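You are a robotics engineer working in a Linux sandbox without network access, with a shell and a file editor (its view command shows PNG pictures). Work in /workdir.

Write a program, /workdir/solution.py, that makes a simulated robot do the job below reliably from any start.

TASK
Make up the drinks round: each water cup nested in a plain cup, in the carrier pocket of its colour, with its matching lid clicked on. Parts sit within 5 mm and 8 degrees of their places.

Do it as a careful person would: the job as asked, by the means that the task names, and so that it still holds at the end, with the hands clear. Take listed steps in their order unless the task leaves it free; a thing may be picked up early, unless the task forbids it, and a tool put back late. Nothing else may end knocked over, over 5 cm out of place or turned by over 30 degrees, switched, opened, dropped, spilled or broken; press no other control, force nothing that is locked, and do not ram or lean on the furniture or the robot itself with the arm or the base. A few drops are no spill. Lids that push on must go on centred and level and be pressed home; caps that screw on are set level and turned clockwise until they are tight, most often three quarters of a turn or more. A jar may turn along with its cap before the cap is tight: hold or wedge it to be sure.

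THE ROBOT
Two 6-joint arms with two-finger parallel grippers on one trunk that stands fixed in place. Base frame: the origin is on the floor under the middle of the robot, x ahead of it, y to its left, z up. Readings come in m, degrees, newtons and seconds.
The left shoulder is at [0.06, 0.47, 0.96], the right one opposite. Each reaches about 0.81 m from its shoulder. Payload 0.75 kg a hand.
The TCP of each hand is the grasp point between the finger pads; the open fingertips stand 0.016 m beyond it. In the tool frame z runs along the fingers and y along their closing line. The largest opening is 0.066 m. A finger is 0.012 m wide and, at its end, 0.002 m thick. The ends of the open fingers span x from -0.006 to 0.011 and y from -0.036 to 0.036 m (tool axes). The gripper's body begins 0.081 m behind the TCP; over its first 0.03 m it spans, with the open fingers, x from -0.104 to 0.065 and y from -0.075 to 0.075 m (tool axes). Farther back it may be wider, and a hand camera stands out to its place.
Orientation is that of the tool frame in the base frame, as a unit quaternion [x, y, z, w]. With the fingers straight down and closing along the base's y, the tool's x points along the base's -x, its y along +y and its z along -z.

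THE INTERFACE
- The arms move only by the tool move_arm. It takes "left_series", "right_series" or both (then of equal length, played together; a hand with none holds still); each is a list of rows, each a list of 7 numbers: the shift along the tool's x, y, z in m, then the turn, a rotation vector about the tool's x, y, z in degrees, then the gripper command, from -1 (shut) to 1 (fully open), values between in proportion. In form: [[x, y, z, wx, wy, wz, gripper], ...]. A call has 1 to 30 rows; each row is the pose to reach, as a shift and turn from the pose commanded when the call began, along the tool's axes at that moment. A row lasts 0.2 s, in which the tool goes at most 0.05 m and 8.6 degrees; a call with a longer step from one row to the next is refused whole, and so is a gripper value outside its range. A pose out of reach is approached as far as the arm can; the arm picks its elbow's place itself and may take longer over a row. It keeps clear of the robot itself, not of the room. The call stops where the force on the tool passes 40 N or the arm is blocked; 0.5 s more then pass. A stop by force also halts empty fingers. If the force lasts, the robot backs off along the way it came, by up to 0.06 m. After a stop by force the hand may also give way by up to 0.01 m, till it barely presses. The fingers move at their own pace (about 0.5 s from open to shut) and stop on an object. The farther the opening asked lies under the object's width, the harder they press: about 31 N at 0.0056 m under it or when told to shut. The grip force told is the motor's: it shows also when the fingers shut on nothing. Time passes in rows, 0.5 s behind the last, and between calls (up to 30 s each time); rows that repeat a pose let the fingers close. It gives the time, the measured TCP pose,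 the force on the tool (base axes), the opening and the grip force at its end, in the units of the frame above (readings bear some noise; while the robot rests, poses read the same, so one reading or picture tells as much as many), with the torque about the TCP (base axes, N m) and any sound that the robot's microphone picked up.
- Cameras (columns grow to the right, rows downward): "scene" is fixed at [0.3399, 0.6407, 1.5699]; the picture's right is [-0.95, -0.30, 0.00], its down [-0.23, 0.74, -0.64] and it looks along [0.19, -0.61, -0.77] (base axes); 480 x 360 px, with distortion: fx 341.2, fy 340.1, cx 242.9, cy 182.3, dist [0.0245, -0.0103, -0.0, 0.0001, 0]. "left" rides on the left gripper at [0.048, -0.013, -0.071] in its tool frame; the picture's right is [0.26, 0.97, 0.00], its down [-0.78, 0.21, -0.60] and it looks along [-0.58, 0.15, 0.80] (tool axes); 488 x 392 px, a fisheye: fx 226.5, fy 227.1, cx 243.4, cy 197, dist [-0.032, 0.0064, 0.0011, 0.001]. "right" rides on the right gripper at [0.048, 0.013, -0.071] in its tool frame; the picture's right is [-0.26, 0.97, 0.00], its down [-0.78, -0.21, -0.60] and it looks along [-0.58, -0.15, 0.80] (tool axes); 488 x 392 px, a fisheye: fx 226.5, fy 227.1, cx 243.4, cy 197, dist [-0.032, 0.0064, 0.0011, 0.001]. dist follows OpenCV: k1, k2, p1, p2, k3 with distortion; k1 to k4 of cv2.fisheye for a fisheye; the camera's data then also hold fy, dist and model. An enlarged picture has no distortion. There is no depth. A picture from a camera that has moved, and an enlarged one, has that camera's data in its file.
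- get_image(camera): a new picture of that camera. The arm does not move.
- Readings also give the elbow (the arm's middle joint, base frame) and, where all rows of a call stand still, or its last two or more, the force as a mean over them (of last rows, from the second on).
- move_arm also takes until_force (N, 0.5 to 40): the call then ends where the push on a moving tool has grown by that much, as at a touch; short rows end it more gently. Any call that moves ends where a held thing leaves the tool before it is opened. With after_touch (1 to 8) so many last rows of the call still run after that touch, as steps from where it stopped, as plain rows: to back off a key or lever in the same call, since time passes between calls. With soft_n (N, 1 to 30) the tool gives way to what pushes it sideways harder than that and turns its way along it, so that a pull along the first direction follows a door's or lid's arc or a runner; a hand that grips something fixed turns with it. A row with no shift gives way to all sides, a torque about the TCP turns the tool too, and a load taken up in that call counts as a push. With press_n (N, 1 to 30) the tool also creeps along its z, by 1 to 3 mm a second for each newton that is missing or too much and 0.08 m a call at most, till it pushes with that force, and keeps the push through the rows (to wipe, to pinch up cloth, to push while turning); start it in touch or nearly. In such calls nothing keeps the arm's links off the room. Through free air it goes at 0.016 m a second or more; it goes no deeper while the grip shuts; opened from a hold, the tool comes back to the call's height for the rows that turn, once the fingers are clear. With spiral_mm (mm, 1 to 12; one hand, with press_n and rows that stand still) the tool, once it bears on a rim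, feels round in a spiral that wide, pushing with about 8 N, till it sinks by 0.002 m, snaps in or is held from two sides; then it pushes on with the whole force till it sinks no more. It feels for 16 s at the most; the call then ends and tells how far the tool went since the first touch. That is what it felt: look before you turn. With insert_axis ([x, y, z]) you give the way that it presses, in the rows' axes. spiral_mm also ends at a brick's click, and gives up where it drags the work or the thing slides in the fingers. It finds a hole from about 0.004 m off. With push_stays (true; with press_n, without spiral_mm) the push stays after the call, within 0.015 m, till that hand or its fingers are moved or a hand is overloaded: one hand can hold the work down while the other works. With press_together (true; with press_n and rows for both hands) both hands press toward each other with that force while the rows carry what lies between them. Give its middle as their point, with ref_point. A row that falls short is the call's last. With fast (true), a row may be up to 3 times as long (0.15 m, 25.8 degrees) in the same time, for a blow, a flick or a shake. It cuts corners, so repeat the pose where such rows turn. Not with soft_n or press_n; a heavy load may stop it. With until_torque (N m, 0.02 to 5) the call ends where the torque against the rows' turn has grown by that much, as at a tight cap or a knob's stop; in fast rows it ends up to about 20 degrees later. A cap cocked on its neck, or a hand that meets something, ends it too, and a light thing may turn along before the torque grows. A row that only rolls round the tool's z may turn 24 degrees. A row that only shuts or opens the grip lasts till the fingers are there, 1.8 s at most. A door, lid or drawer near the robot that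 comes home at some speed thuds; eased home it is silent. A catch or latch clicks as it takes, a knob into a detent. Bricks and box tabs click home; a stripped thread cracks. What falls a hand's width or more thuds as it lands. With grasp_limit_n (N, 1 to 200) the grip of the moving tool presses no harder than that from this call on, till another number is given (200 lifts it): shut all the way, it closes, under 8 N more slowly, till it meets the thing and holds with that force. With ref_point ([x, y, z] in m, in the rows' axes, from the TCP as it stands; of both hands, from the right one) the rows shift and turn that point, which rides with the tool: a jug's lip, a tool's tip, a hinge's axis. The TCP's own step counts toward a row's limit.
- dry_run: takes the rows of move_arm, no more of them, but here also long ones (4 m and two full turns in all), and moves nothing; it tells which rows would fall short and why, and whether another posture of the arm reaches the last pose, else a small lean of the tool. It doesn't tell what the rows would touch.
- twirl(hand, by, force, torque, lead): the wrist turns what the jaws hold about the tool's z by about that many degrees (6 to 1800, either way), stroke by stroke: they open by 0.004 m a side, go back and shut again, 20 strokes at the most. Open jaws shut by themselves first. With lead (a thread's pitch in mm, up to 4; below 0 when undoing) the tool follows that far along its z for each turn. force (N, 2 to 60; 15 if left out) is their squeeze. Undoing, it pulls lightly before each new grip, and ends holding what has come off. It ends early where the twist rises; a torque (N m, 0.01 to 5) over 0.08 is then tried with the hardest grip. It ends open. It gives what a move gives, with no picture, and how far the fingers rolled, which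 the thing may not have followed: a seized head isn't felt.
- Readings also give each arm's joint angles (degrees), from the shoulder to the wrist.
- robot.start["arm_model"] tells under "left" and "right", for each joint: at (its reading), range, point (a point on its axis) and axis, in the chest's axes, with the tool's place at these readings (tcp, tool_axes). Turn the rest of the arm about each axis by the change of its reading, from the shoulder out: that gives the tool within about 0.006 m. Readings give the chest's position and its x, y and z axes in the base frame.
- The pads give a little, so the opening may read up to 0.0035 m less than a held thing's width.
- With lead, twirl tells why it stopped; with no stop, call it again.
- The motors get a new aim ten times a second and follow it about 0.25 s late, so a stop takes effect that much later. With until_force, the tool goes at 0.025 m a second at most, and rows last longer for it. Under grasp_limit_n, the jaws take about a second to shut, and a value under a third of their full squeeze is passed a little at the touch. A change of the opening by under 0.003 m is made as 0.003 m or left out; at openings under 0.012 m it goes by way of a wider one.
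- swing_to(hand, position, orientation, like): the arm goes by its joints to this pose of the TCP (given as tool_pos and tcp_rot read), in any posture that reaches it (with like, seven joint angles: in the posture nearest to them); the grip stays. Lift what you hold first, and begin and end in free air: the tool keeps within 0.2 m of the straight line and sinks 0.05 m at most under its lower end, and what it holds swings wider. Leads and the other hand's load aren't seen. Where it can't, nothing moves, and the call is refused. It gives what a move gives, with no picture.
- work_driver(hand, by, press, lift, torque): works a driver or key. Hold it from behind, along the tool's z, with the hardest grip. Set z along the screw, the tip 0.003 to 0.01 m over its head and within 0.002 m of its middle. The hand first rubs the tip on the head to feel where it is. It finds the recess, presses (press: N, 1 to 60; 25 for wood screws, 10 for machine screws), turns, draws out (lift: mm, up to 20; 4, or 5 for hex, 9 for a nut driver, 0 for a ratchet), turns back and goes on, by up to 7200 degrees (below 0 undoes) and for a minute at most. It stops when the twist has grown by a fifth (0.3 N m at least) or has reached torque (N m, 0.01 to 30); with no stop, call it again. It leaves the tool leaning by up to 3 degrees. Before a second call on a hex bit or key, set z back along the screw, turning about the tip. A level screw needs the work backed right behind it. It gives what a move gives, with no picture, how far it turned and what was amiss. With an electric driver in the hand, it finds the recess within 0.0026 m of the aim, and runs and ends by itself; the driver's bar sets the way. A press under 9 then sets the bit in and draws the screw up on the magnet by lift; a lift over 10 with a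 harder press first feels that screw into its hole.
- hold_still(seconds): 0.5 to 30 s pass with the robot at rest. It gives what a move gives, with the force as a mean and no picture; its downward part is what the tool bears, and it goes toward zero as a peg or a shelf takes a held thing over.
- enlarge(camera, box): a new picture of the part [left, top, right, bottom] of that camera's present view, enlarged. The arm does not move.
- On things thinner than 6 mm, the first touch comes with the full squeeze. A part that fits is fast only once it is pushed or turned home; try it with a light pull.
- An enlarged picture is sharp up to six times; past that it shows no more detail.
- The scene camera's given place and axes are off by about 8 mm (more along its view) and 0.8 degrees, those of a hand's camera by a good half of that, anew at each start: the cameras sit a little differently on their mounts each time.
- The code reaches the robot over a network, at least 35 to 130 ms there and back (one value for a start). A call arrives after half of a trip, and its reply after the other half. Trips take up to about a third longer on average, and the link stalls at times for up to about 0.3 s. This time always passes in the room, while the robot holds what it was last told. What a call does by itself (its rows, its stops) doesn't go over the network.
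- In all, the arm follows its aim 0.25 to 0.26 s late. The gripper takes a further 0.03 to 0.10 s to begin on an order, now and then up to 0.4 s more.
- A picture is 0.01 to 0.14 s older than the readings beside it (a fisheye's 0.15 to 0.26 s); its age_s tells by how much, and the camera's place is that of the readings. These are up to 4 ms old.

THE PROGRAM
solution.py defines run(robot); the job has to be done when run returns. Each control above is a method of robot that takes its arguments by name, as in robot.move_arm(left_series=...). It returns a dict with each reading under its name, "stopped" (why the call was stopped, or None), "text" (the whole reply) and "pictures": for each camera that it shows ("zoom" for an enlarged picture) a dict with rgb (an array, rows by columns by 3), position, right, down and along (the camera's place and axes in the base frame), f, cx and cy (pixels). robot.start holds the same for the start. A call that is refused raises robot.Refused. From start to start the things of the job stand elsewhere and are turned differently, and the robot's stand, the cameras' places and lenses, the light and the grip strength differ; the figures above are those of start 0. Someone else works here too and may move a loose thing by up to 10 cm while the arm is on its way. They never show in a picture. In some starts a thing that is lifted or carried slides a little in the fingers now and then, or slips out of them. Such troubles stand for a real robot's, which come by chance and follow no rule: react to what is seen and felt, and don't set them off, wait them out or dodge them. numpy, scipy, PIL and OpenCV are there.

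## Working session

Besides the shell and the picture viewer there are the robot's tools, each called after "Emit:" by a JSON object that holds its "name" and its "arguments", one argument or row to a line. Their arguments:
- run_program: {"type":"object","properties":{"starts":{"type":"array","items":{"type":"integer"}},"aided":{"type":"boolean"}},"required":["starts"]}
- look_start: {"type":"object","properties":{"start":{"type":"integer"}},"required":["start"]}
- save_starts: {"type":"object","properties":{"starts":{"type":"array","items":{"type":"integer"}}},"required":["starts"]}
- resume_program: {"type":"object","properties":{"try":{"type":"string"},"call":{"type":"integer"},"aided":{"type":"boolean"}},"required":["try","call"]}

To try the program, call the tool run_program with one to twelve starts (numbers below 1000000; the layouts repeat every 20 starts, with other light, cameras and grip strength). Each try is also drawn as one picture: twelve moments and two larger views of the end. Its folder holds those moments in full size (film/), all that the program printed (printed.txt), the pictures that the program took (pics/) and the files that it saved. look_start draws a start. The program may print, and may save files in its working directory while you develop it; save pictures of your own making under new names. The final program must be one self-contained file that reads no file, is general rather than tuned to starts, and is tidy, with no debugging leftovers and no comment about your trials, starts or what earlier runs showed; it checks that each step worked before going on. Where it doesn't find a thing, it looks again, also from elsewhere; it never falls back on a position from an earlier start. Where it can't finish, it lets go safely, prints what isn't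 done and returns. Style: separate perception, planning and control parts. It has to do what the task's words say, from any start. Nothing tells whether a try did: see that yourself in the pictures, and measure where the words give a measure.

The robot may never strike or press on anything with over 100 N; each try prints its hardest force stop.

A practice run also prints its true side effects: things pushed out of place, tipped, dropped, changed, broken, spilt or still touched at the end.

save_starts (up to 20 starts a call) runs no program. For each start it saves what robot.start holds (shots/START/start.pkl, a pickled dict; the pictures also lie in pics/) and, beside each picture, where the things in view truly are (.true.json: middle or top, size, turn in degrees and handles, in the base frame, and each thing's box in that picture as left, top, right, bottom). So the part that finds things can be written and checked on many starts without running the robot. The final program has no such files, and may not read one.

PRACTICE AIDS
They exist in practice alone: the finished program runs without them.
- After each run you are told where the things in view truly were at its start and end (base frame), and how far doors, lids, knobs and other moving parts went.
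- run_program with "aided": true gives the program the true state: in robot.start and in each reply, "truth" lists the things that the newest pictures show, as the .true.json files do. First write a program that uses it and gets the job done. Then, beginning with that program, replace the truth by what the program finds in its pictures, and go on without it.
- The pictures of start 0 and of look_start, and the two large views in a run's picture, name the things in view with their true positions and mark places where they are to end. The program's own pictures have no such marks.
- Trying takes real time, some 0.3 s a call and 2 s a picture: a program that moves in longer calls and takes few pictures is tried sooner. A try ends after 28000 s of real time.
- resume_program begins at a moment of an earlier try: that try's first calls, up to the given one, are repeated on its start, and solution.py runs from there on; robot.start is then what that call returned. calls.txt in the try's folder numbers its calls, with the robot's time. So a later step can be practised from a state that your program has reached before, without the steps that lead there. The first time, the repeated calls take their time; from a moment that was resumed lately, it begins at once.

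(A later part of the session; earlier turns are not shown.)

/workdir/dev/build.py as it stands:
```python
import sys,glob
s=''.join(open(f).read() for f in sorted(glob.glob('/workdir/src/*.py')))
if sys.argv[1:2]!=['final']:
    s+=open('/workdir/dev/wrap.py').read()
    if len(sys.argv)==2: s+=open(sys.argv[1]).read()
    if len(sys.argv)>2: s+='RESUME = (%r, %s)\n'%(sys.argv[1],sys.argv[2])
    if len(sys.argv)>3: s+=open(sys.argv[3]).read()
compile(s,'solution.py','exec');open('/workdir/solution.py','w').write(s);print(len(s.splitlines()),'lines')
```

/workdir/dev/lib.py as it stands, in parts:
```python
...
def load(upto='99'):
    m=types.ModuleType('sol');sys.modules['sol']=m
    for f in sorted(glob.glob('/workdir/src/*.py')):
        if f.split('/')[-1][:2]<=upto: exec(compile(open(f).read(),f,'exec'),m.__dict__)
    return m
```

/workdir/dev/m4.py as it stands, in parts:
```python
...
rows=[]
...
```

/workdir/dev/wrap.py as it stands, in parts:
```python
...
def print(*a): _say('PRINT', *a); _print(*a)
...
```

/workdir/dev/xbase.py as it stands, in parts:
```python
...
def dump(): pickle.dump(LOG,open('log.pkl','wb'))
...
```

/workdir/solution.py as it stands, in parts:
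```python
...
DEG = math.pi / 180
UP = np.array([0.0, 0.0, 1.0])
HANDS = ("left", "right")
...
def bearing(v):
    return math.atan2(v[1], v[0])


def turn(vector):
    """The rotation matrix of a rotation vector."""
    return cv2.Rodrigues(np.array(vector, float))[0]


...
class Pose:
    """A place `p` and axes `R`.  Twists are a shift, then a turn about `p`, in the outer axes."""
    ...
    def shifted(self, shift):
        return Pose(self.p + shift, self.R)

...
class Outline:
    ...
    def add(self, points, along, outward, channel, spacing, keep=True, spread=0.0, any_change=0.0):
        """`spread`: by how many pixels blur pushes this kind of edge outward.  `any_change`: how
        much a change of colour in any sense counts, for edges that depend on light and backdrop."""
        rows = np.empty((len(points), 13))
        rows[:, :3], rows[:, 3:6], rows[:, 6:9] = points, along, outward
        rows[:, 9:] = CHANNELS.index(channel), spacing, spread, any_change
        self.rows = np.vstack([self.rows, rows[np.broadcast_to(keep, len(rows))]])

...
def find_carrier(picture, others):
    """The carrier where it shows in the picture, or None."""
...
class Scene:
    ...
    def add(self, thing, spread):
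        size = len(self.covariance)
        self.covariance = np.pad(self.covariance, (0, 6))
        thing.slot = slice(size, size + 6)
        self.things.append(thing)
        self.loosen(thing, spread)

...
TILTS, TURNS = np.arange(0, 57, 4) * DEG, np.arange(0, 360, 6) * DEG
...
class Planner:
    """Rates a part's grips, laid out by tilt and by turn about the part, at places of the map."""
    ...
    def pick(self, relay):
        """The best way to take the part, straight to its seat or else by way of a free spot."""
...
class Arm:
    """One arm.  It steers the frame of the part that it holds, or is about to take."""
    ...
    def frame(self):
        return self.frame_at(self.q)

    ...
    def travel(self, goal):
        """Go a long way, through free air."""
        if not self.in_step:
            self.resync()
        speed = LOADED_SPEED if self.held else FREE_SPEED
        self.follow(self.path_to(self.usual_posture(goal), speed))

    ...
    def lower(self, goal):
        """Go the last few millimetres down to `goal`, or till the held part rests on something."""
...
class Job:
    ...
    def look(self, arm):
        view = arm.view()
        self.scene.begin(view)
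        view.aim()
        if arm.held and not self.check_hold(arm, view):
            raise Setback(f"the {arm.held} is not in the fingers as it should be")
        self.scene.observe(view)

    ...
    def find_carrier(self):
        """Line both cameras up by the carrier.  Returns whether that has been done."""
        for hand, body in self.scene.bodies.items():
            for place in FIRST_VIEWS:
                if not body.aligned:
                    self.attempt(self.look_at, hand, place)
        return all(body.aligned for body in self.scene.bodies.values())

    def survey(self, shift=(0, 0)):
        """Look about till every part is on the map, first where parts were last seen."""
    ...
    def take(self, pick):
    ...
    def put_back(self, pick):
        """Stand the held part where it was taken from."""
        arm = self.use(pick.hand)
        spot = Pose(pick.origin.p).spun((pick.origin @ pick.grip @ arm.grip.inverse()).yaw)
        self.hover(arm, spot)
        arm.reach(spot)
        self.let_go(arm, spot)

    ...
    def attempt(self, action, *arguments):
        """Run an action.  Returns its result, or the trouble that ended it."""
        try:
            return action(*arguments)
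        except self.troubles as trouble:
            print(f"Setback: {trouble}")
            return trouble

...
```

```bash
cd /workdir && awk '/TAKE left red lid/{f=1} f{print} /SEATED red lid/{exit}' runs/047_start112/log.txt | cut -c1-200; python3 - <<'E'
import pickle
D=pickle.load(open('/workdir/runs/047_start112/dev.pkl','rb'))
for i,L in enumerate(D['looks']):
    if 60<i<95:
        print(i,L['n'],[(x['centre'],x['yaw']) for x in L['truth'] if ('lid' in x['name'] and x['centre'][2]>0.77) or 'carrier' in x['name']])
E
```

```text
TAKE left red lid [337.1 -10.6 754.9] pocket 3 tilt 32 cost 3.2
   #217 r move n15 err [-0.8 -0.7  3.2] [-0.1 -0.3  0.2] want [-40.61, -70.62, 68.1, -2.41, 28.36, 4.96] miss [-0.16, -0.41, -0.27, 0.02, 0.34, -0.39] F [9.4, 2.6, 2.8]
   #219 l move n19 err [-0.4 -2.8  1.3] [-0.5  0.4 -0.2] want [56.25, 72.08, -62.38, -32.51, 4.4, 100.48] miss [0.08, 0.05, -0.55, 0.65, 0.54, -0.64] F [-5.0, 16.6, 0.1]
  #220 LOOK68 l t391 [-0.3  0.2 -0.3] [-0.3  0.1  0. ]  C:100 bl:100 rl:100 yl:100 pc:98 pc:67 bwc:100 gwc:63 ywc:98 
   #221 l move n13 err [-0.2 -1.3 -0.5] [-0.3 -0.2  0.2] want [0.04, 6.41, 4.17, -2.3, -8.88, 6.54] miss [0.03, -0.11, 0.21, 0.26, -0.25, 0.29] F [1.2, -3.1, 4.3]
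  #222 LOOK69 l t395 [-0.1 -0.1  0.1] [-0.1 -0.  -0. ]  C:98 gl:100 rl:100 yl:100 pc:95 pc:59 bwc:73 ywc:90 
  steered z0.779 [-0.4 -1.6 -0.3] [-0.4 -0.2  0.2] q [ 71.3  53.1  60.4 -34.8  73.7 108.6]
   #223 l move n5 err [ 1.1 -0.9  1.8] [-0.2 -0.5 -0.1] want [-0.03, 2.67, -0.24, -0.86, -1.81, 1.2] miss [0.04, -0.41, 0.4, -0.04, -0.51, 0.22] F [-0.8, 2.6, 4.2]
   #224 l move n1 err [ 0.6 -0.9 -0. ] [-0.2 -0.3  0.2] want [-0.04, 0.35, -0.3, 0.01, 0.4, -0.29] miss [0.02, -0.06, 0.05, 0.14, -0.23, 0.29] F [-4.6, 13.8, 3.5]
  #225 LOOK70 l t399 [-0.3 -0.4  0.2] [ 0.2 -0.1  0. ]  C:89 gl:95 rl:100 pc:88 pc:83 bwc:18 ywc:13 
  steered z0.755 [ 0.4 -1.1  0.1] [-0.  -0.4  0.1] q [ 71.3  55.6  60.3 -35.6  71.6 110.1]
   #226 fingers 0.040 -> 0.0496 force 9.1 drift [-0.1 -0.1  0.1]
   #227 l move n10 err [ 1.7 -1.2 -2.1] [-0.2  0.1  0.3] want [0.0, -8.85, -3.8, 1.83, 10.57, -7.2] miss [0.01, 0.79, -1.15, 0.27, 0.5, -0.06] F [0.4, 1.2, -6.1]
  #228 LOOK71 l t405 [ 0.3  0.6 -0.3] [-0.1  0.1 -0. ] HELD 1.00 sq0.007 [ 0.3 -0.6  0.2] [-0.2 -0.  -0.9] C:100 bl:100 yl:100 gwc:59 
STEP at call 228
 DELIVER red lid
   #229 l move n23 err [-0.6  0.4 -5. ] [0.1 0.5 0.2] want [-29.95, 3.58, -7.18, 44.01, -30.28, -123.72] miss [0.04, 0.46, -0.09, -0.32, 0.03, 0.37] F [-18.8, 14.0, -1.6]
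  #230 LOOK72 l t412 [ 0.1 -0.5 -0.8] [ 0.1  0.  -0. ] HELD 1.00 sq0.008 [-0.1  0.  -0.1] [-0.   0.1  0.6] C:95 pc:97 rwc:93 bwc:100 
   #231 l move n3 err [-1.   0.1 -2.1] [0.2 0.4 0.2] want [-0.22, 0.47, 1.85, 1.34, -2.63, -2.02] miss [0.09, 0.12, 0.05, -0.45, 0.11, 0.46] F [4.0, -3.2, 5.1]
   #232 l move n1 err [-0.9  0.3 -0.6] [ 0.2  0.2 -0.3] want [0.02, -0.21, 0.14, 0.01, -0.35, 0.4] miss [-0.02, 0.03, -0.03, -0.06, 0.28, -0.28] F [15.6, -13.3, -3.1]
  #233 LOOK73 l t416 [-0.1 -0.1  0.3] [-0.   0.1  0. ] HELD 1.00 sq0.007 [ 0.3 -0.  -0.1] [ 0.  -0.   0.1] C:88 pc:97 bwc:100 
  steered z0.840 [-0.6  0.1 -0.4] [0.2 0.3 0.5] q [ 41.2  52.   50.   11.2  49.9 -22. ]
   #234 l move n1 err [-1.2  0.4 -2.5] [0.1 0.6 0. ] want [0.04, 0.38, 0.05, 0.02, -0.78, 0.42] miss [0.0, 0.3, -0.29, -0.26, 0.54, 0.25] F [-14.9, 14.3, 1.9]
   #235 l move n1 err [-0.3  1.9 -1. ] [0.2 0.2 0.2] want [0.06, -0.35, 0.39, 0.03, -0.66, 0.22] miss [-0.1, 0.15, -0.2, -0.33, 0.22, 0.21] F [12.0, -10.3, -2.9]
   #236 l move n1 err [ 0.1  1.6 -0.4] [ 0.2  0.1 -0.1] want [0.17, -0.21, 0.31, 0.03, -0.37, 0.37] miss [-0.11, 0.16, -0.3, -0.12, 0.26, -0.18] F [15.4, -14.1, -2.2]
   #237 l move n1 err [0.4 1.3 0.2] [ 0.3  0.1 -0.4] want [0.13, -0.18, 0.33, 0.04, -0.3, 0.34] miss [-0.08, 0.23, -0.55, -0.18, 0.47, -0.35] F [6.8, -5.1, -4.7]
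   #238 l move n1 err [1.  1.3 0.7] [ 0.1 -0.3 -0.1] want [0.11, -0.25, 0.6, 0.04, -0.54, 0.64] miss [-0.12, 0.04, -0.11, 0.11, -0.16, -0.33] F [0.2, -1.5, -5.4]
   #239 push 2 [ 0.9 -0.8 -1.2] [-0.3  0.1  0.1] F [-13.   -1.3   4.7] op 0.0496
   #240 push 5 [-0.3 -1.3 -3.7] [-0.2  0.2  0.1] F [13.  -0.8  8.4] op 0.05
   #241 push 8 [-0.8  0.  -5.4] [-0.1  0.2  0. ] F [17.8  1.1 12.9] op 0.05
   #242 push 11 [-1.6  0.5 -6.2] [0.2 0.4 0.3] F [16.8  0.3 14.8] op 0.05
   #243 ODD {'heard': 'snap'}
   #243 push 14 [-4.8  0.8 -9.1] [ 0.2  1.  -0.2] F [-1.5 -1.  14.3] op 0.0503
   #244 fingers 0.059 -> 0.0588 force 0.1 drift [ 0.1  0.  -0.3]
   #245 l move n6 err [0.3 1.3 1.9] [ 0.3 -0.1  0. ] want [-0.01, -2.48, -3.92, -1.04, 6.28, 1.58] miss [-0.02, -0.1, -0.16, -0.35, 0.11, 0.1] F [3.6, -1.6, -6.2]
  #246 LOOK74 l t435 [ 0.6 -0.2 -0. ] [ 0. -0. -0.]  C:94 bwc:100 rl:99 
 SEATED red lid [-0.5  2.2 -1.4] [-0.6  0.5  2.3] 0.9858909429084173 [540.9   6.5 829.5]
61 195 [([0.488, 0.05, 0.771], -174.0)]
62 198 [([0.488, 0.05, 0.771], -174.0)]
63 202 [([0.488, 0.05, 0.771], -174.0)]
64 205 [([0.488, 0.05, 0.771], -174.0)]
65 207 [([0.488, 0.05, 0.771], -174.0)]
66 209 [([0.488, 0.05, 0.771], -174.0)]
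67 216 [([0.488, 0.05, 0.771], -174.0)]
68 220 [([0.488, 0.05, 0.771], -174.0)]
69 222 [([0.488, 0.05, 0.771], -174.0)]
70 225 [([0.488, 0.05, 0.771], -174.0)]
71 228 [([0.488, 0.05, 0.771], -174.0), ([0.336, -0.01, 0.866], -90.0)]
72 230 [([0.488, 0.05, 0.771], -174.0), ([0.539, 0.008, 0.862], -172.0)]
73 233 [([0.488, 0.05, 0.771], -174.0), ([0.539, 0.009, 0.848], -173.0)]
74 246 [([0.488, 0.05, 0.771], -174.0), ([0.539, 0.011, 0.839], -171.0)]
75 248 [([0.488, 0.05, 0.771], -174.0), ([0.539, 0.011, 0.839], -171.0)]
76 250 [([0.488, 0.05, 0.771], -174.0), ([0.539, 0.011, 0.839], -171.0)]
77 252 [([0.488, 0.05, 0.771], -174.0), ([0.539, 0.011, 0.839], -171.0)]
78 255 [([0.488, 0.05, 0.771], -174.0), ([0.539, 0.011, 0.839], -171.0), ([0.338, 0.173, 0.879], -93.0)]
79 257 [([0.488, 0.05, 0.771], -174.0), ([0.539, 0.011, 0.839], -171.0), ([0.449, 0.002, 0.875], -171.0)]
80 259 [([0.488, 0.05, 0.771], -174.0), ([0.539, 0.011, 0.839], -171.0), ([0.449, 0.0, 0.848], -173.0)]
81 267 [([0.487, 0.05, 0.771], -174.0), ([0.539, 0.011, 0.839], -169.0), ([0.447, 0.001, 0.837], -174.0)]
82 269 [([0.487, 0.05, 0.771], -174.0), ([0.539, 0.011, 0.839], -169.0), ([0.447, 0.001, 0.837], -174.0)]
83 272 [([0.487, 0.05, 0.771], -174.0), ([0.539, 0.011, 0.839], -169.0), ([0.447, 0.001, 0.837], -174.0)]
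84 277 [([0.487, 0.05, 0.771], -174.0), ([0.539, 0.011, 0.839], -169.0), ([0.447, 0.001, 0.837], -174.0)]
85 280 [([0.487, 0.05, 0.771], -174.0), ([0.539, 0.011, 0.839], -168.0), ([0.447, 0.001, 0.837], -174.0), ([0.335, -0.097, 0.879], -90.0)]
86 282 [([0.487, 0.05, 0.771], -174.0), ([0.539, 0.011, 0.839], -168.0), ([0.447, 0.001, 0.837], -174.0), ([0.528, 0.103, 0.877], -174.0)]
87 285 [([0.487, 0.05, 0.771], -174.0), ([0.539, 0.011, 0.839], -168.0), ([0.447, 0.001, 0.837], -174.0), ([0.528, 0.103, 0.848], -174.0)]
88 298 [([0.487, 0.05, 0.771], -173.0), ([0.539, 0.011, 0.839], -168.0), ([0.447, 0.001, 0.838], -174.0), ([0.527, 0.103, 0.846], -174.0)]
89 301 [([0.487, 0.05, 0.771], -173.0), ([0.539, 0.011, 0.839], -168.0), ([0.447, 0.001, 0.838], -174.0), ([0.529, 0.104, 0.846], -174.0)]
90 312 [([0.487, 0.051, 0.771], -173.0), ([0.539, 0.011, 0.839], -167.0), ([0.447, 0.001, 0.838], -174.0), ([0.527, 0.103, 0.836], -173.0)]
91 314 [([0.487, 0.051, 0.771], -173.0), ([0.539, 0.011, 0.839], -167.0), ([0.447, 0.001, 0.838], -174.0), ([0.527, 0.103, 0.836], -173.0)]
92 316 [([0.487, 0.051, 0.771], -173.0), ([0.539, 0.011, 0.839], -167.0), ([0.447, 0.001, 0.838], -174.0), ([0.527, 0.103, 0.836], -173.0)]
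93 318 [([0.487, 0.051, 0.771], -173.0), ([0.539, 0.011, 0.839], -167.0), ([0.447, 0.001, 0.838], -174.0), ([0.527, 0.103, 0.836], -173.0)]
94 321 [([0.487, 0.051, 0.771], -173.0), ([0.539, 0.011, 0.839], -167.0), ([0.447, 0.001, 0.838], -174.0), ([0.527, 0.103, 0.837], -173.0), ([0.336, 0.084, 0.878], -90.0)]
```

```bash
cd /workdir && grep -n -B12 -A2 "PRINT Setback.*row 17" runs/031_start59/log.txt | cut -c1-210; ls dev; ls dev/*exp* 2>/dev/null
```

```text
472-   #383 r move n1 err [-0.2  1.4 -0.1] [0.3 0.2 0. ] want [-0.18, 0.05, 0.03, 0.01, -0.0, -0.54] miss [0.05, -0.02, -0.05, -1.2, 0.19, 1.44] F [-0.6, -1.2, 0.4]
473-  #384 LOOK132 r t717 [-0.6 -0.1 -0.1] [-0. -0.  0.]  gl:91 bl:46 MISSING 1
474-   #385 r move n1 err [-0.2  1.1 -0.1] [ 0.4 -0.1 -0.1] want [-0.12, 0.09, -0.15, 0.01, -0.07, -0.5] miss [-0.0, -0.0, 0.09, -1.18, -0.19, 1.48] F [-5.3, -5.4, 5.0]
475-  #386 LOOK133 r t718 [ 0.  -0.1 -0. ] [-0.  0. -0.]  gl:97 bl:50 MISSING 1
476-  steered z0.754 [-0.2  1.  -0.1] [ 0.4 -0.1  4.1] q [ 38.8  34.4 112.5  -9.3 -12.5   9. ]
477-   #387 fingers 0.040 -> 0.0502 force 8.2 drift [-0.1  0.7 -0.1]
478-   #388 r move n11 err [-0.5  4.3 -2. ] [0.5 0.2 0.2] want [1.16, -16.41, -1.4, 5.71, 18.03, -2.5] miss [0.33, 0.19, 0.06, 2.51, -0.08, -2.07] F [0.1, 0.3, -7.2]
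479-  #389 LOOK134 r t724 [0.1 0.6 0.1] [0.1 0.1 0. ] HELD 1.00 sq0.004 [-1.7  1.9  0.7] [-0.1  0.1 -0.6] C:99 rl:100 pc:90 yl:81 MISSING 1
480-STEP at call 389
481- DELIVER green lid
482-   #390 ODD {'stopped': 'stopped in row 17 (right hand): the held thing left the tool; the commanded pose is now the measured one'}
483-   #390 r move n15 err [ 0.9 -0.   0.4] [0.5 0.1 0. ] want [14.3, 39.41, -72.22, -7.73, 33.23, 10.24] miss [-0.14, 0.47, -1.1, 0.87, 0.71, -0.56] F [-2.0, -4.5, -0.7]
484:PRINT Setback: the right arm was stopped: stopped in row 17 (right hand): the held thing left the tool; the commanded pose is now the measured one
485-STEP at call 391
486-   #393 r move n16 err [-1.9 -1.6  4.4] [-0.1 -1.2 -0.4] want [-39.05, -83.11, 80.83, 10.14, 34.77, -14.98] miss [-0.26, -1.19, 0.22, -0.11, -0.18, 0.12] F [7.8, 3.5, 2.2]
a9.py
build.py
c1.py
c2.py
draw.py
e1.py
e10.py
e11.py
e12.py
e13.py
e14.py
e15.py
e16.py
e17.py
e2.py
e3.py
e4.py
e5.py
e6.py
e7.py
e8.py
e9.py
ed.py
ev.py
final_v1.py
final_v2.py
g1.py
g2.py
g3.py
h1.py
h2.py
k1.py
k2.py
k3.py
kin0.py
lh.py
lib.py
m1.py
m2.py
m3.py
m4.py
m5.py
mont.py
o2.py
o3.py
o4.py
o5.py
o6.py
off.py
p1.py
q1.py
q2.py
q3.py
rl.py
s1.py
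s10.py
s2.py
s3.py
s4.py
s5.py
s6.py
s7.py
s8.py
s9.py
sheet.py
t1.py
t2.py
t3.py
t4.py
t5.py
t6.py
t7.py
t8.py
tmp.py
tr.py
trk0.py
wrap.py
x1.py
xbase.py
y1.py
yw.py
z.py
z1.py
z2.py
z3.py
z4.py
z5.py
z6.py
z7.py
z8.py
z9.py
```

```bash
cd /workdir && diff <(cat runs/034_start45/solution.py | tail -60) /dev/null | cut -c3- | tail -52; for d in runs/034_start*; do echo $d; head -c 600 $d/printed.txt | tail -n 5; done; python3 - <<'E'
import pickle
D=pickle.load(open('/workdir/runs/031_start59/dev.pkl','rb'))
for i,L in enumerate(D['looks']):
    if 133<i<137:
        print(i,L['n'],[(x['centre'],x['yaw'],x['tilt']) for x in L['truth'] if ('lid' in x['name'])])
E
```

```text
            experiment(job, hand, pocket, R)
        elif 'fresh' in globals(): fresh(Job(R), R)
        else: _run(R)
    except BaseException as e:
        if type(e).__name__ in ('KeyboardInterrupt', 'SystemExit'): raise
        _say(traceback.format_exc()); _print(traceback.format_exc()[-500:])
    finally:
        _print('calls', R.n, 'looks', len(_LOOKS), 'robot time', R.t, 'wall %.0f' % (time.time() - t0))
        open('log.txt', 'w').write('\n'.join(_LOG) + '\n')
        pickle.dump(dict(looks=_LOOKS, calls=_CALLS, check=_CHECK, truth=robot.start.get('truth')), open('dev.pkl', 'wb'))
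def experiment(job, hand, pocket, R):
    job.carry_out()
RESUME = None
MAX_SETBACKS=30
import json
_g0=grip_on
def grip_on(thing,tilt):
    if thing.kind=='cup' and thing.colour!='white':
        axes=tool_axes(0,tilt); return Pose(0.061*UP-axes@np.array([0.0045,0,0.001]),axes)
    return _g0(thing,tilt)
_c0=closing; FORCE=[10.]
def closing(thing): return (0.04,FORCE[0]) if thing.kind=='lid' else _c0(thing)
def fresh(job,R):
    job.find_carrier(); job.survey(); scene=job.scene; rows=[]; bad=set()
    def state(arm,kind,near):
        r=arm.reply; p=np.array(r[arm.hand+'_tool_pos'])
        ts=[t for t in r['truth'] if kind in t['name']]
        if not ts: return None
        t=min(ts,key=lambda t:np.linalg.norm(t['centre']-p))
        return [round(1000*(p[2]-t['centre'][2]),1),t['tilt'],r[arm.hand+'_opening']]
    for k in range(22):
        kind='water' if k%4==3 else 'lid'; FORCE[0]=(5.,10.,20.,10.)[k%4]
        picks=[]
        for t in scene.loose:
            if kind in str(t) and str(t) not in bad:
                P=Planner(scene,t,0); P.arrivals={h:np.zeros((len(TILTS),len(TURNS))) for h in HANDS}; picks.append(P.pick(False))
        picks=[p for p in picks if np.isfinite(p.cost)]
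        if not picks: continue
        last=getattr(job,'_hand',None); pick=job.pick=min(picks,key=lambda p:p.cost+2*(p.hand!=last)); job._hand=pick.hand; arm=job.arms[pick.hand]; n0=R.n; rec=[str(pick.thing),FORCE[0],round(np.degrees(np.arccos(-pick.grip.R[2,2])))]
        try:
            job.take(pick)
            f=arm.frame; side=np.cross(UP,unit((f.p-arm.chain.shoulder)*[1,1,0]))*np.sign(arm.chain.shoulder[1])*-1
            arm.travel(f.shifted(0.12*side)); arm.travel(f); job.look(arm); rec.append('ok')
            n1=R.n; job.put_back(pick)
        except (Setback,R.Refused) as e:
            rec.append(str(e)[-70:]); n1=R.n; bad.add(str(pick.thing)); job.attempt(job.recover)
            if job.holder: job.attempt(job.put_back,pick)
        tr=[]
        for n,name,kw,r in _CALLS:
            if n0<n<=n1 and pick.hand+'_series' in kw and (tr or 'grasp_limit_n' in kw):
                a=type('A',(),dict(reply=r,hand=pick.hand)); tr.append(state(a,kind,None))
        rows.append(rec+[tr]); json.dump(rows,open('slides.json','w'))
runs/034_start45
calls 409 looks 141 robot time 720.1 wall 838
runs/034_start47
calls 405 looks 142 robot time 732.0 wall 846
runs/034_start48
calls 409 looks 143 robot time 731.7 wall 880
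runs/034_start51
calls 405 looks 139 robot time 725.4 wall 785
runs/034_start55
calls 426 looks 147 robot time 756.1 wall 847
runs/034_start56
Setback: the left arm was stopped: left hand out of reach, approached as far as the arm can
Setback: the left arm was stopped: left hand out of reach, approached as far as the arm can
calls 394 looks 128 robot time 715.0 wall 856
runs/034_start59
calls 403 looks 139 robot time 722.0 wall 802
runs/034_start70
calls 391 looks 135 robot time 688.0 wall 832
134 389 [([0.395, 0.015, 0.763], -90.0, 0), ([0.592, 0.013, 0.838], -91.0, 0), ([0.463, -0.13, 0.877], -95.0, 1), ([0.5, 0.015, 0.837], -90.0, 0)]
135 395 [([0.393, 0.014, 0.763], -90.0, 0), ([0.592, 0.013, 0.838], -91.0, 0), ([0.431, 0.064, 0.778], 88.0, 138), ([0.5, 0.015, 0.837], -90.0, 0)]
136 397 [([0.393, 0.014, 0.763], -90.0, 0), ([0.592, 0.013, 0.838], -91.0, 0), ([0.431, 0.064, 0.778], 88.0, 138), ([0.5, 0.015, 0.837], -90.0, 0)]
```

```bash
cd /workdir && cat > dev/w1.py <<'E'
MAX_SETBACKS=30
import json
DEEP=[False]
_sf=Arm.set_fingers
def _set(s,o,*a):
    if DEEP[0] and o==0.04:
        _sf(s,0.0545); s.lower(s.frame.shifted(-0.003*UP))
    _sf(s,o,*a)
Arm.set_fingers=_set
_r0=Planner.rate
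def fresh(job,R):
    job.find_carrier(); job.survey(); scene=job.scene; rows=[]; bad=set()
    def state(hand,r):
        p=np.array(r[hand+'_tool_pos'])
        ts=[t for t in r['truth'] if 'lid' in t['name']]
        t=min(ts,key=lambda t:np.linalg.norm(t['centre']-p))
        return [round(1000*(p[2]-t['centre'][2]),1),t['tilt'],r[hand+'_opening']]
    for k in range(16):
        DEEP[0]=k%2==1
        picks=[]
        for t in scene.loose:
            if 'lid' in str(t) and str(t) not in bad:
                P=Planner(scene,t,0); pen=np.where(TILTS>35*DEG,0,50.)[:,None]+np.zeros(len(TURNS)); P.arrivals={h:pen for h in HANDS}; picks.append(P.pick(False))
        picks=[p for p in picks if np.isfinite(p.cost)]
        if not picks: continue
        last=getattr(job,'_hand',None); pick=job.pick=min(picks,key=lambda p:p.cost+2*(p.hand!=last)); job._hand=pick.hand; arm=job.arms[pick.hand]; n0=R.n; rec=[str(pick.thing),DEEP[0],round(np.degrees(np.arccos(-pick.grip.R[2,2])))]
        seen=[]
        try:
            job.take(pick); seen.append(np.round(1000*arm.grip.p,1).tolist())
            f=arm.frame; a=bearing(f.p-arm.chain.shoulder); sg=-np.sign(arm.chain.shoulder[1])
            Rz=turn(UP*sg*0.25); g=Pose(arm.chain.shoulder+Rz@(f.p-arm.chain.shoulder),Rz@f.R)
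            for j in range(5):
                arm.travel(g); arm.travel(f)
            job.look(arm); seen.append(np.round(1000*arm.grip.p,1).tolist()); rec.append('ok')
            n1=R.n; job.put_back(pick)
        except (Setback,R.Refused) as e:
            rec.append(str(e)[-90:]); n1=R.n; bad.add(str(pick.thing)); job.attempt(job.recover)
            if job.holder: job.attempt(job.put_back,pick)
        tr=[]
        for n,name,kw,r in _CALLS:
            if n0<n<=n1 and pick.hand+'_series' in kw and (tr or (kw.get('grasp_limit_n') and r[pick.hand+'_opening']<0.052)):
                tr.append(state(pick.hand,r))
        rows.append(rec+[seen,tr]); json.dump(rows,open('slides.json','w'))
E
python3 dev/build.py dev/w1.py; tail -c 300 solution.py
```

```text
2084 lines
)
        tr=[]
        for n,name,kw,r in _CALLS:
            if n0<n<=n1 and pick.hand+'_series' in kw and (tr or (kw.get('grasp_limit_n') and r[pick.hand+'_opening']<0.052)):
                tr.append(state(pick.hand,r))
        rows.append(rec+[seen,tr]); json.dump(rows,open('slides.json','w'))
```

Emit:
{"name": "run_program", "arguments": {
  "starts": [51,59,111,113,115,119],
  "aided": true
}}

```text
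start 51: the program ran to its end; ended at 61 s after 32 calls; force stops 0; side effects: none; picture: runs/048_start51/film.png
truly, at the start (base frame, m): cup carrier middle [0.587, -0.072, 0.771], turned -90.0 degrees; plain cup middle [0.67, 0.08, 0.786], turned 10.0 degrees; water cup middle [0.453, -0.394, 0.786], turned 77.0 degrees; plain cup middle [0.674, 0.258, 0.786], turned 98.0 degrees; water cup middle [0.54, -0.236, 0.786], turned -11.0 degrees; plain cup middle [0.541, 0.126, 0.786], turned -90.0 degrees; water cup middle [0.598, -0.356, 0.786], turned -55.0 degrees; plain cup middle [0.411, 0.169, 0.786], turned 128.0 degrees; water cup middle [0.643, -0.256, 0.786], turned -22.0 degrees; cup lid middle [0.434, -0.118, 0.763], turned -90.0 degrees; cup lid middle [0.433, 0.062, 0.763], turned -90.0 degrees; cup lid middle [0.422, -0.27, 0.763], turned 84.0 degrees; cup lid middle [0.434, -0.028, 0.763], turned -90.0 degrees; drinks tray middle [0.542, -0.072, 0.754], turned -90.0 degrees
truly, at the end (base frame, m): cup carrier middle [0.587, -0.072, 0.771], turned -90.0 degrees; plain cup middle [0.67, 0.08, 0.786], turned 10.0 degrees; water cup middle [0.453, -0.394, 0.786], turned 77.0 degrees; plain cup middle [0.674, 0.258, 0.786], turned 98.0 degrees; water cup middle [0.54, -0.236, 0.786], turned -11.0 degrees; plain cup middle [0.541, 0.126, 0.786], turned -90.0 degrees; water cup middle [0.598, -0.356, 0.786], turned -55.0 degrees; plain cup middle [0.411, 0.169, 0.786], turned 128.0 degrees; water cup middle [0.643, -0.256, 0.786], turned -22.0 degrees; cup lid middle [0.434, -0.118, 0.763], turned -90.0 degrees; cup lid middle [0.433, 0.062, 0.763], turned -90.0 degrees; cup lid middle [0.422, -0.27, 0.763], turned 84.0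 degrees; cup lid middle [0.434, -0.028, 0.763], turned -90.0 degrees
calls 32 looks 11 robot time 61.0 wall 50

start 59: the program ran to its end; ended at 44 s after 24 calls; force stops 0; side effects: none; picture: runs/048_start59/film.png
truly, at the start (base frame, m): cup carrier middle [0.548, 0.06, 0.771], turned -90.0 degrees; plain cup middle [0.609, 0.286, 0.786], turned 116.0 degrees; water cup middle [0.517, -0.277, 0.786], turned 95.0 degrees; plain cup middle [0.372, 0.278, 0.786], turned -100.0 degrees; water cup middle [0.369, -0.266, 0.786], turned 5.0 degrees; plain cup middle [0.615, 0.398, 0.786], turned -16.0 degrees; water cup middle [0.626, -0.267, 0.786], turned -110.0 degrees; plain cup middle [0.462, 0.388, 0.786], turned -18.0 degrees; water cup middle [0.595, -0.182, 0.786], turned 86.0 degrees; cup lid middle [0.395, 0.015, 0.763], turned -90.0 degrees; cup lid middle [0.395, 0.195, 0.763], turned -90.0 degrees; cup lid middle [0.468, -0.135, 0.763], turned -92.0 degrees; cup lid middle [0.395, 0.105, 0.763], turned -90.0 degrees; drinks tray middle [0.503, 0.06, 0.754], turned -90.0 degrees
truly, at the end (base frame, m): cup carrier middle [0.548, 0.06, 0.771], turned -90.0 degrees; plain cup middle [0.609, 0.286, 0.786], turned 116.0 degrees; water cup middle [0.517, -0.277, 0.786], turned 95.0 degrees; plain cup middle [0.372, 0.278, 0.786], turned -100.0 degrees; water cup middle [0.369, -0.266, 0.786], turned 5.0 degrees; plain cup middle [0.615, 0.398, 0.786], turned -16.0 degrees; water cup middle [0.626, -0.267, 0.786], turned -110.0 degrees; plain cup middle [0.462, 0.388, 0.786], turned -18.0 degrees; water cup middle [0.595, -0.182, 0.786], turned 86.0 degrees; cup lid middle [0.395, 0.015, 0.763], turned -90.0 degrees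; cup lid middle [0.395, 0.195, 0.763], turned -90.0 degrees; cup lid middle [0.468, -0.135, 0.763], turned -92.0 degrees; cup lid middle [0.395, 0.105, 0.763], turned -90.0 degrees
calls 24 looks 7 robot time 44.0 wall 36

start 111: the program ran to its end; ended at 29 s after 14 calls; force stops 0; side effects: none; picture: runs/048_start111/film.png
truly, at the start (base frame, m): cup carrier middle [0.587, -0.072, 0.771], turned -90.0 degrees; plain cup middle [0.67, 0.08, 0.786], turned 10.0 degrees; water cup middle [0.453, -0.394, 0.786], turned 77.0 degrees; plain cup middle [0.673, 0.258, 0.786], turned 98.0 degrees; water cup middle [0.54, -0.236, 0.786], turned -11.0 degrees; plain cup middle [0.541, 0.126, 0.786], turned -90.0 degrees; water cup middle [0.599, -0.356, 0.786], turned -55.0 degrees; plain cup middle [0.411, 0.169, 0.786], turned 128.0 degrees; water cup middle [0.643, -0.256, 0.786], turned -22.0 degrees; cup lid middle [0.434, -0.118, 0.763], turned -90.0 degrees; cup lid middle [0.433, 0.062, 0.763], turned -90.0 degrees; cup lid middle [0.422, -0.27, 0.763], turned 84.0 degrees; cup lid middle [0.434, -0.028, 0.763], turned -90.0 degrees; drinks tray middle [0.542, -0.072, 0.754], turned -90.0 degrees
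truly, at the end (base frame, m): cup carrier middle [0.587, -0.072, 0.771], turned -90.0 degrees; plain cup middle [0.67, 0.08, 0.786], turned 10.0 degrees; water cup middle [0.453, -0.394, 0.786], turned 77.0 degrees; plain cup middle [0.673, 0.258, 0.786], turned 98.0 degrees; water cup middle [0.54, -0.236, 0.786], turned -11.0 degrees; plain cup middle [0.541, 0.126, 0.786], turned -90.0 degrees; water cup middle [0.599, -0.356, 0.786], turned -55.0 degrees; plain cup middle [0.411, 0.169, 0.786], turned 128.0 degrees; water cup middle [0.643, -0.256, 0.786], turned -22.0 degrees; cup lid middle [0.434, -0.118, 0.763], turned -90.0 degrees; cup lid middle [0.433, 0.062, 0.763], turned -90.0 degrees; cup lid middle [0.422, -0.27, 0.763], turned 84.0 degrees; cup lid middle [0.434, -0.028, 0.763], turned -90.0 degrees
calls 14 looks 4 robot time 29.1 wall 24

start 113: the program ran to its end; ended at 39 s after 20 calls; force stops 0; side effects: none; picture: runs/048_start113/film.png
truly, at the start (base frame, m): cup carrier middle [0.49, 0.04, 0.771], turned -90.0 degrees; plain cup middle [0.549, 0.217, 0.786], turned -11.0 degrees; water cup middle [0.414, -0.289, 0.786], turned 127.0 degrees; plain cup middle [0.555, 0.354, 0.786], turned -116.0 degrees; water cup middle [0.43, -0.179, 0.786], turned -172.0 degrees; plain cup middle [0.424, 0.21, 0.786], turned 71.0 degrees; water cup middle [0.576, -0.274, 0.786], turned -50.0 degrees; plain cup middle [0.36, 0.306, 0.786], turned 127.0 degrees; water cup middle [0.544, -0.123, 0.786], turned 146.0 degrees; cup lid middle [0.337, -0.006, 0.763], turned -90.0 degrees; cup lid middle [0.322, 0.197, 0.763], turned -128.0 degrees; cup lid middle [0.324, -0.138, 0.763], turned -144.0 degrees; cup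 lid middle [0.337, 0.084, 0.763], turned -90.0 degrees; drinks tray middle [0.445, 0.04, 0.754], turned -90.0 degrees
truly, at the end (base frame, m): cup carrier middle [0.49, 0.04, 0.771], turned -90.0 degrees; plain cup middle [0.549, 0.217, 0.786], turned -11.0 degrees; water cup middle [0.414, -0.289, 0.786], turned 127.0 degrees; plain cup middle [0.555, 0.354, 0.786], turned -116.0 degrees; water cup middle [0.43, -0.179, 0.786], turned -172.0 degrees; plain cup middle [0.424, 0.21, 0.786], turned 71.0 degrees; water cup middle [0.576, -0.274, 0.786], turned -50.0 degrees; plain cup middle [0.36, 0.306, 0.786], turned 127.0 degrees; water cup middle [0.544, -0.123, 0.786], turned 146.0 degrees; cup lid middle [0.337, -0.006, 0.763], turned -90.0 degrees; cup lid middle [0.322, 0.197, 0.763], turned -128.0 degrees; cup lid middle [0.324, -0.138, 0.763], turned -144.0 degrees; cup lid middle [0.337, 0.084, 0.763], turned -90.0 degrees
calls 20 looks 6 robot time 38.8 wall 32

start 115: the program ran to its end; ended at 58 s after 30 calls; force stops 0; side effects: none; picture: runs/048_start115/film.png
truly, at the start (base frame, m): cup carrier middle [0.487, -0.005, 0.771], turned -90.0 degrees; plain cup middle [0.563, 0.212, 0.786], turned -153.0 degrees; water cup middle [0.319, -0.22, 0.786], turned -91.0 degrees; plain cup middle [0.545, 0.338, 0.786], turned 149.0 degrees; water cup middle [0.42, -0.175, 0.786], turned -86.0 degrees; plain cup middle [0.326, 0.24, 0.786], turned -55.0 degrees; water cup middle [0.499, -0.3, 0.786], turned -118.0 degrees; plain cup middle [0.43, 0.302, 0.786], turned -145.0 degrees; water cup middle [0.563, -0.184, 0.786], turned 65.0 degrees; cup lid middle [0.325, -0.336, 0.763], turned -68.0 degrees; cup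 lid middle [0.335, 0.131, 0.763], turned -90.0 degrees; cup lid middle [0.324, -0.048, 0.763], turned -66.0 degrees; cup lid middle [0.334, 0.041, 0.763], turned -90.0 degrees; drinks tray middle [0.442, -0.005, 0.754], turned -90.0 degrees
truly, at the end (base frame, m): cup carrier middle [0.487, -0.005, 0.771], turned -90.0 degrees; plain cup middle [0.563, 0.212, 0.786], turned -153.0 degrees; water cup middle [0.319, -0.22, 0.786], turned -91.0 degrees; plain cup middle [0.545, 0.338, 0.786], turned 149.0 degrees; water cup middle [0.42, -0.175, 0.786], turned -86.0 degrees; plain cup middle [0.326, 0.24, 0.786], turned -55.0 degrees; water cup middle [0.499, -0.3, 0.786], turned -118.0 degrees; plain cup middle [0.43, 0.302, 0.786], turned -145.0 degrees; water cup middle [0.563, -0.184, 0.786], turned 65.0 degrees; cup lid middle [0.325, -0.336, 0.763], turned -68.0 degrees; cup lid middle [0.335, 0.131, 0.763], turned -90.0 degrees; cup lid middle [0.324, -0.048, 0.763], turned -66.0 degrees; cup lid middle [0.334, 0.041, 0.763], turned -90.0 degrees
calls 30 looks 10 robot time 58.3 wall 45

start 119: the program ran to its end; ended at 44 s after 24 calls; force stops 0; side effects: none; picture: runs/048_start119/film.png
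truly, at the start (base frame, m): cup carrier middle [0.548, 0.06, 0.771], turned -90.0 degrees; plain cup middle [0.609, 0.286, 0.786], turned 116.0 degrees; water cup middle [0.517, -0.277, 0.786], turned 95.0 degrees; plain cup middle [0.372, 0.278, 0.786], turned -100.0 degrees; water cup middle [0.369, -0.266, 0.786], turned 5.0 degrees; plain cup middle [0.615, 0.398, 0.786], turned -16.0 degrees; water cup middle [0.626, -0.267, 0.786], turned -110.0 degrees; plain cup middle [0.462, 0.388, 0.786], turned -18.0 degrees; water cup middle [0.595, -0.182, 0.786], turned 86.0 degrees; cup lid middle [0.395, 0.015, 0.763], turned -90.0 degrees; cup lid middle [0.395, 0.195, 0.763], turned -90.0 degrees; cup lid middle [0.468, -0.135, 0.763], turned -92.0 degrees; cup lid middle [0.395, 0.105, 0.763], turned -90.0 degrees; drinks tray middle [0.503, 0.06, 0.754], turned -90.0 degrees
truly, at the end (base frame, m): cup carrier middle [0.548, 0.06, 0.771], turned -90.0 degrees; plain cup middle [0.609, 0.286, 0.786], turned 116.0 degrees; water cup middle [0.517, -0.277, 0.786], turned 95.0 degrees; plain cup middle [0.372, 0.278, 0.786], turned -100.0 degrees; water cup middle [0.369, -0.266, 0.786], turned 5.0 degrees; plain cup middle [0.615, 0.398, 0.786], turned -16.0 degrees; water cup middle [0.626, -0.267, 0.786], turned -110.0 degrees; plain cup middle [0.462, 0.388, 0.786], turned -18.0 degrees; water cup middle [0.595, -0.182, 0.786], turned 86.0 degrees; cup lid middle [0.395, 0.015, 0.763], turned -90.0 degrees; cup lid middle [0.395, 0.195, 0.763], turned -90.0 degrees; cup lid middle [0.468, -0.135, 0.763], turned -92.0 degrees; cup lid middle [0.395, 0.105, 0.763], turned -90.0 degrees
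calls 24 looks 7 robot time 44.1 wall 32
```

```bash
cd /workdir && sed -i 's/^def fresh(job,R):/Scene.parts_for=lambda s,p: s.loose\ndef fresh(job,R):/' dev/w1.py && python3 dev/build.py dev/w1.py; cat runs/048_start51/slides.json | head -c 400
```

```text
2085 lines
[["blue lid", false, 36, "the blue lid is not the part to be taken next", [], []], ["green lid", true, 36, "the green lid is not the part to be taken next", [], []], ["red lid", false, 36, "the red lid is not the part to be taken next", [], []], ["yellow lid", true, 36, "the yellow lid is not the part to be taken next", [], []]]
```

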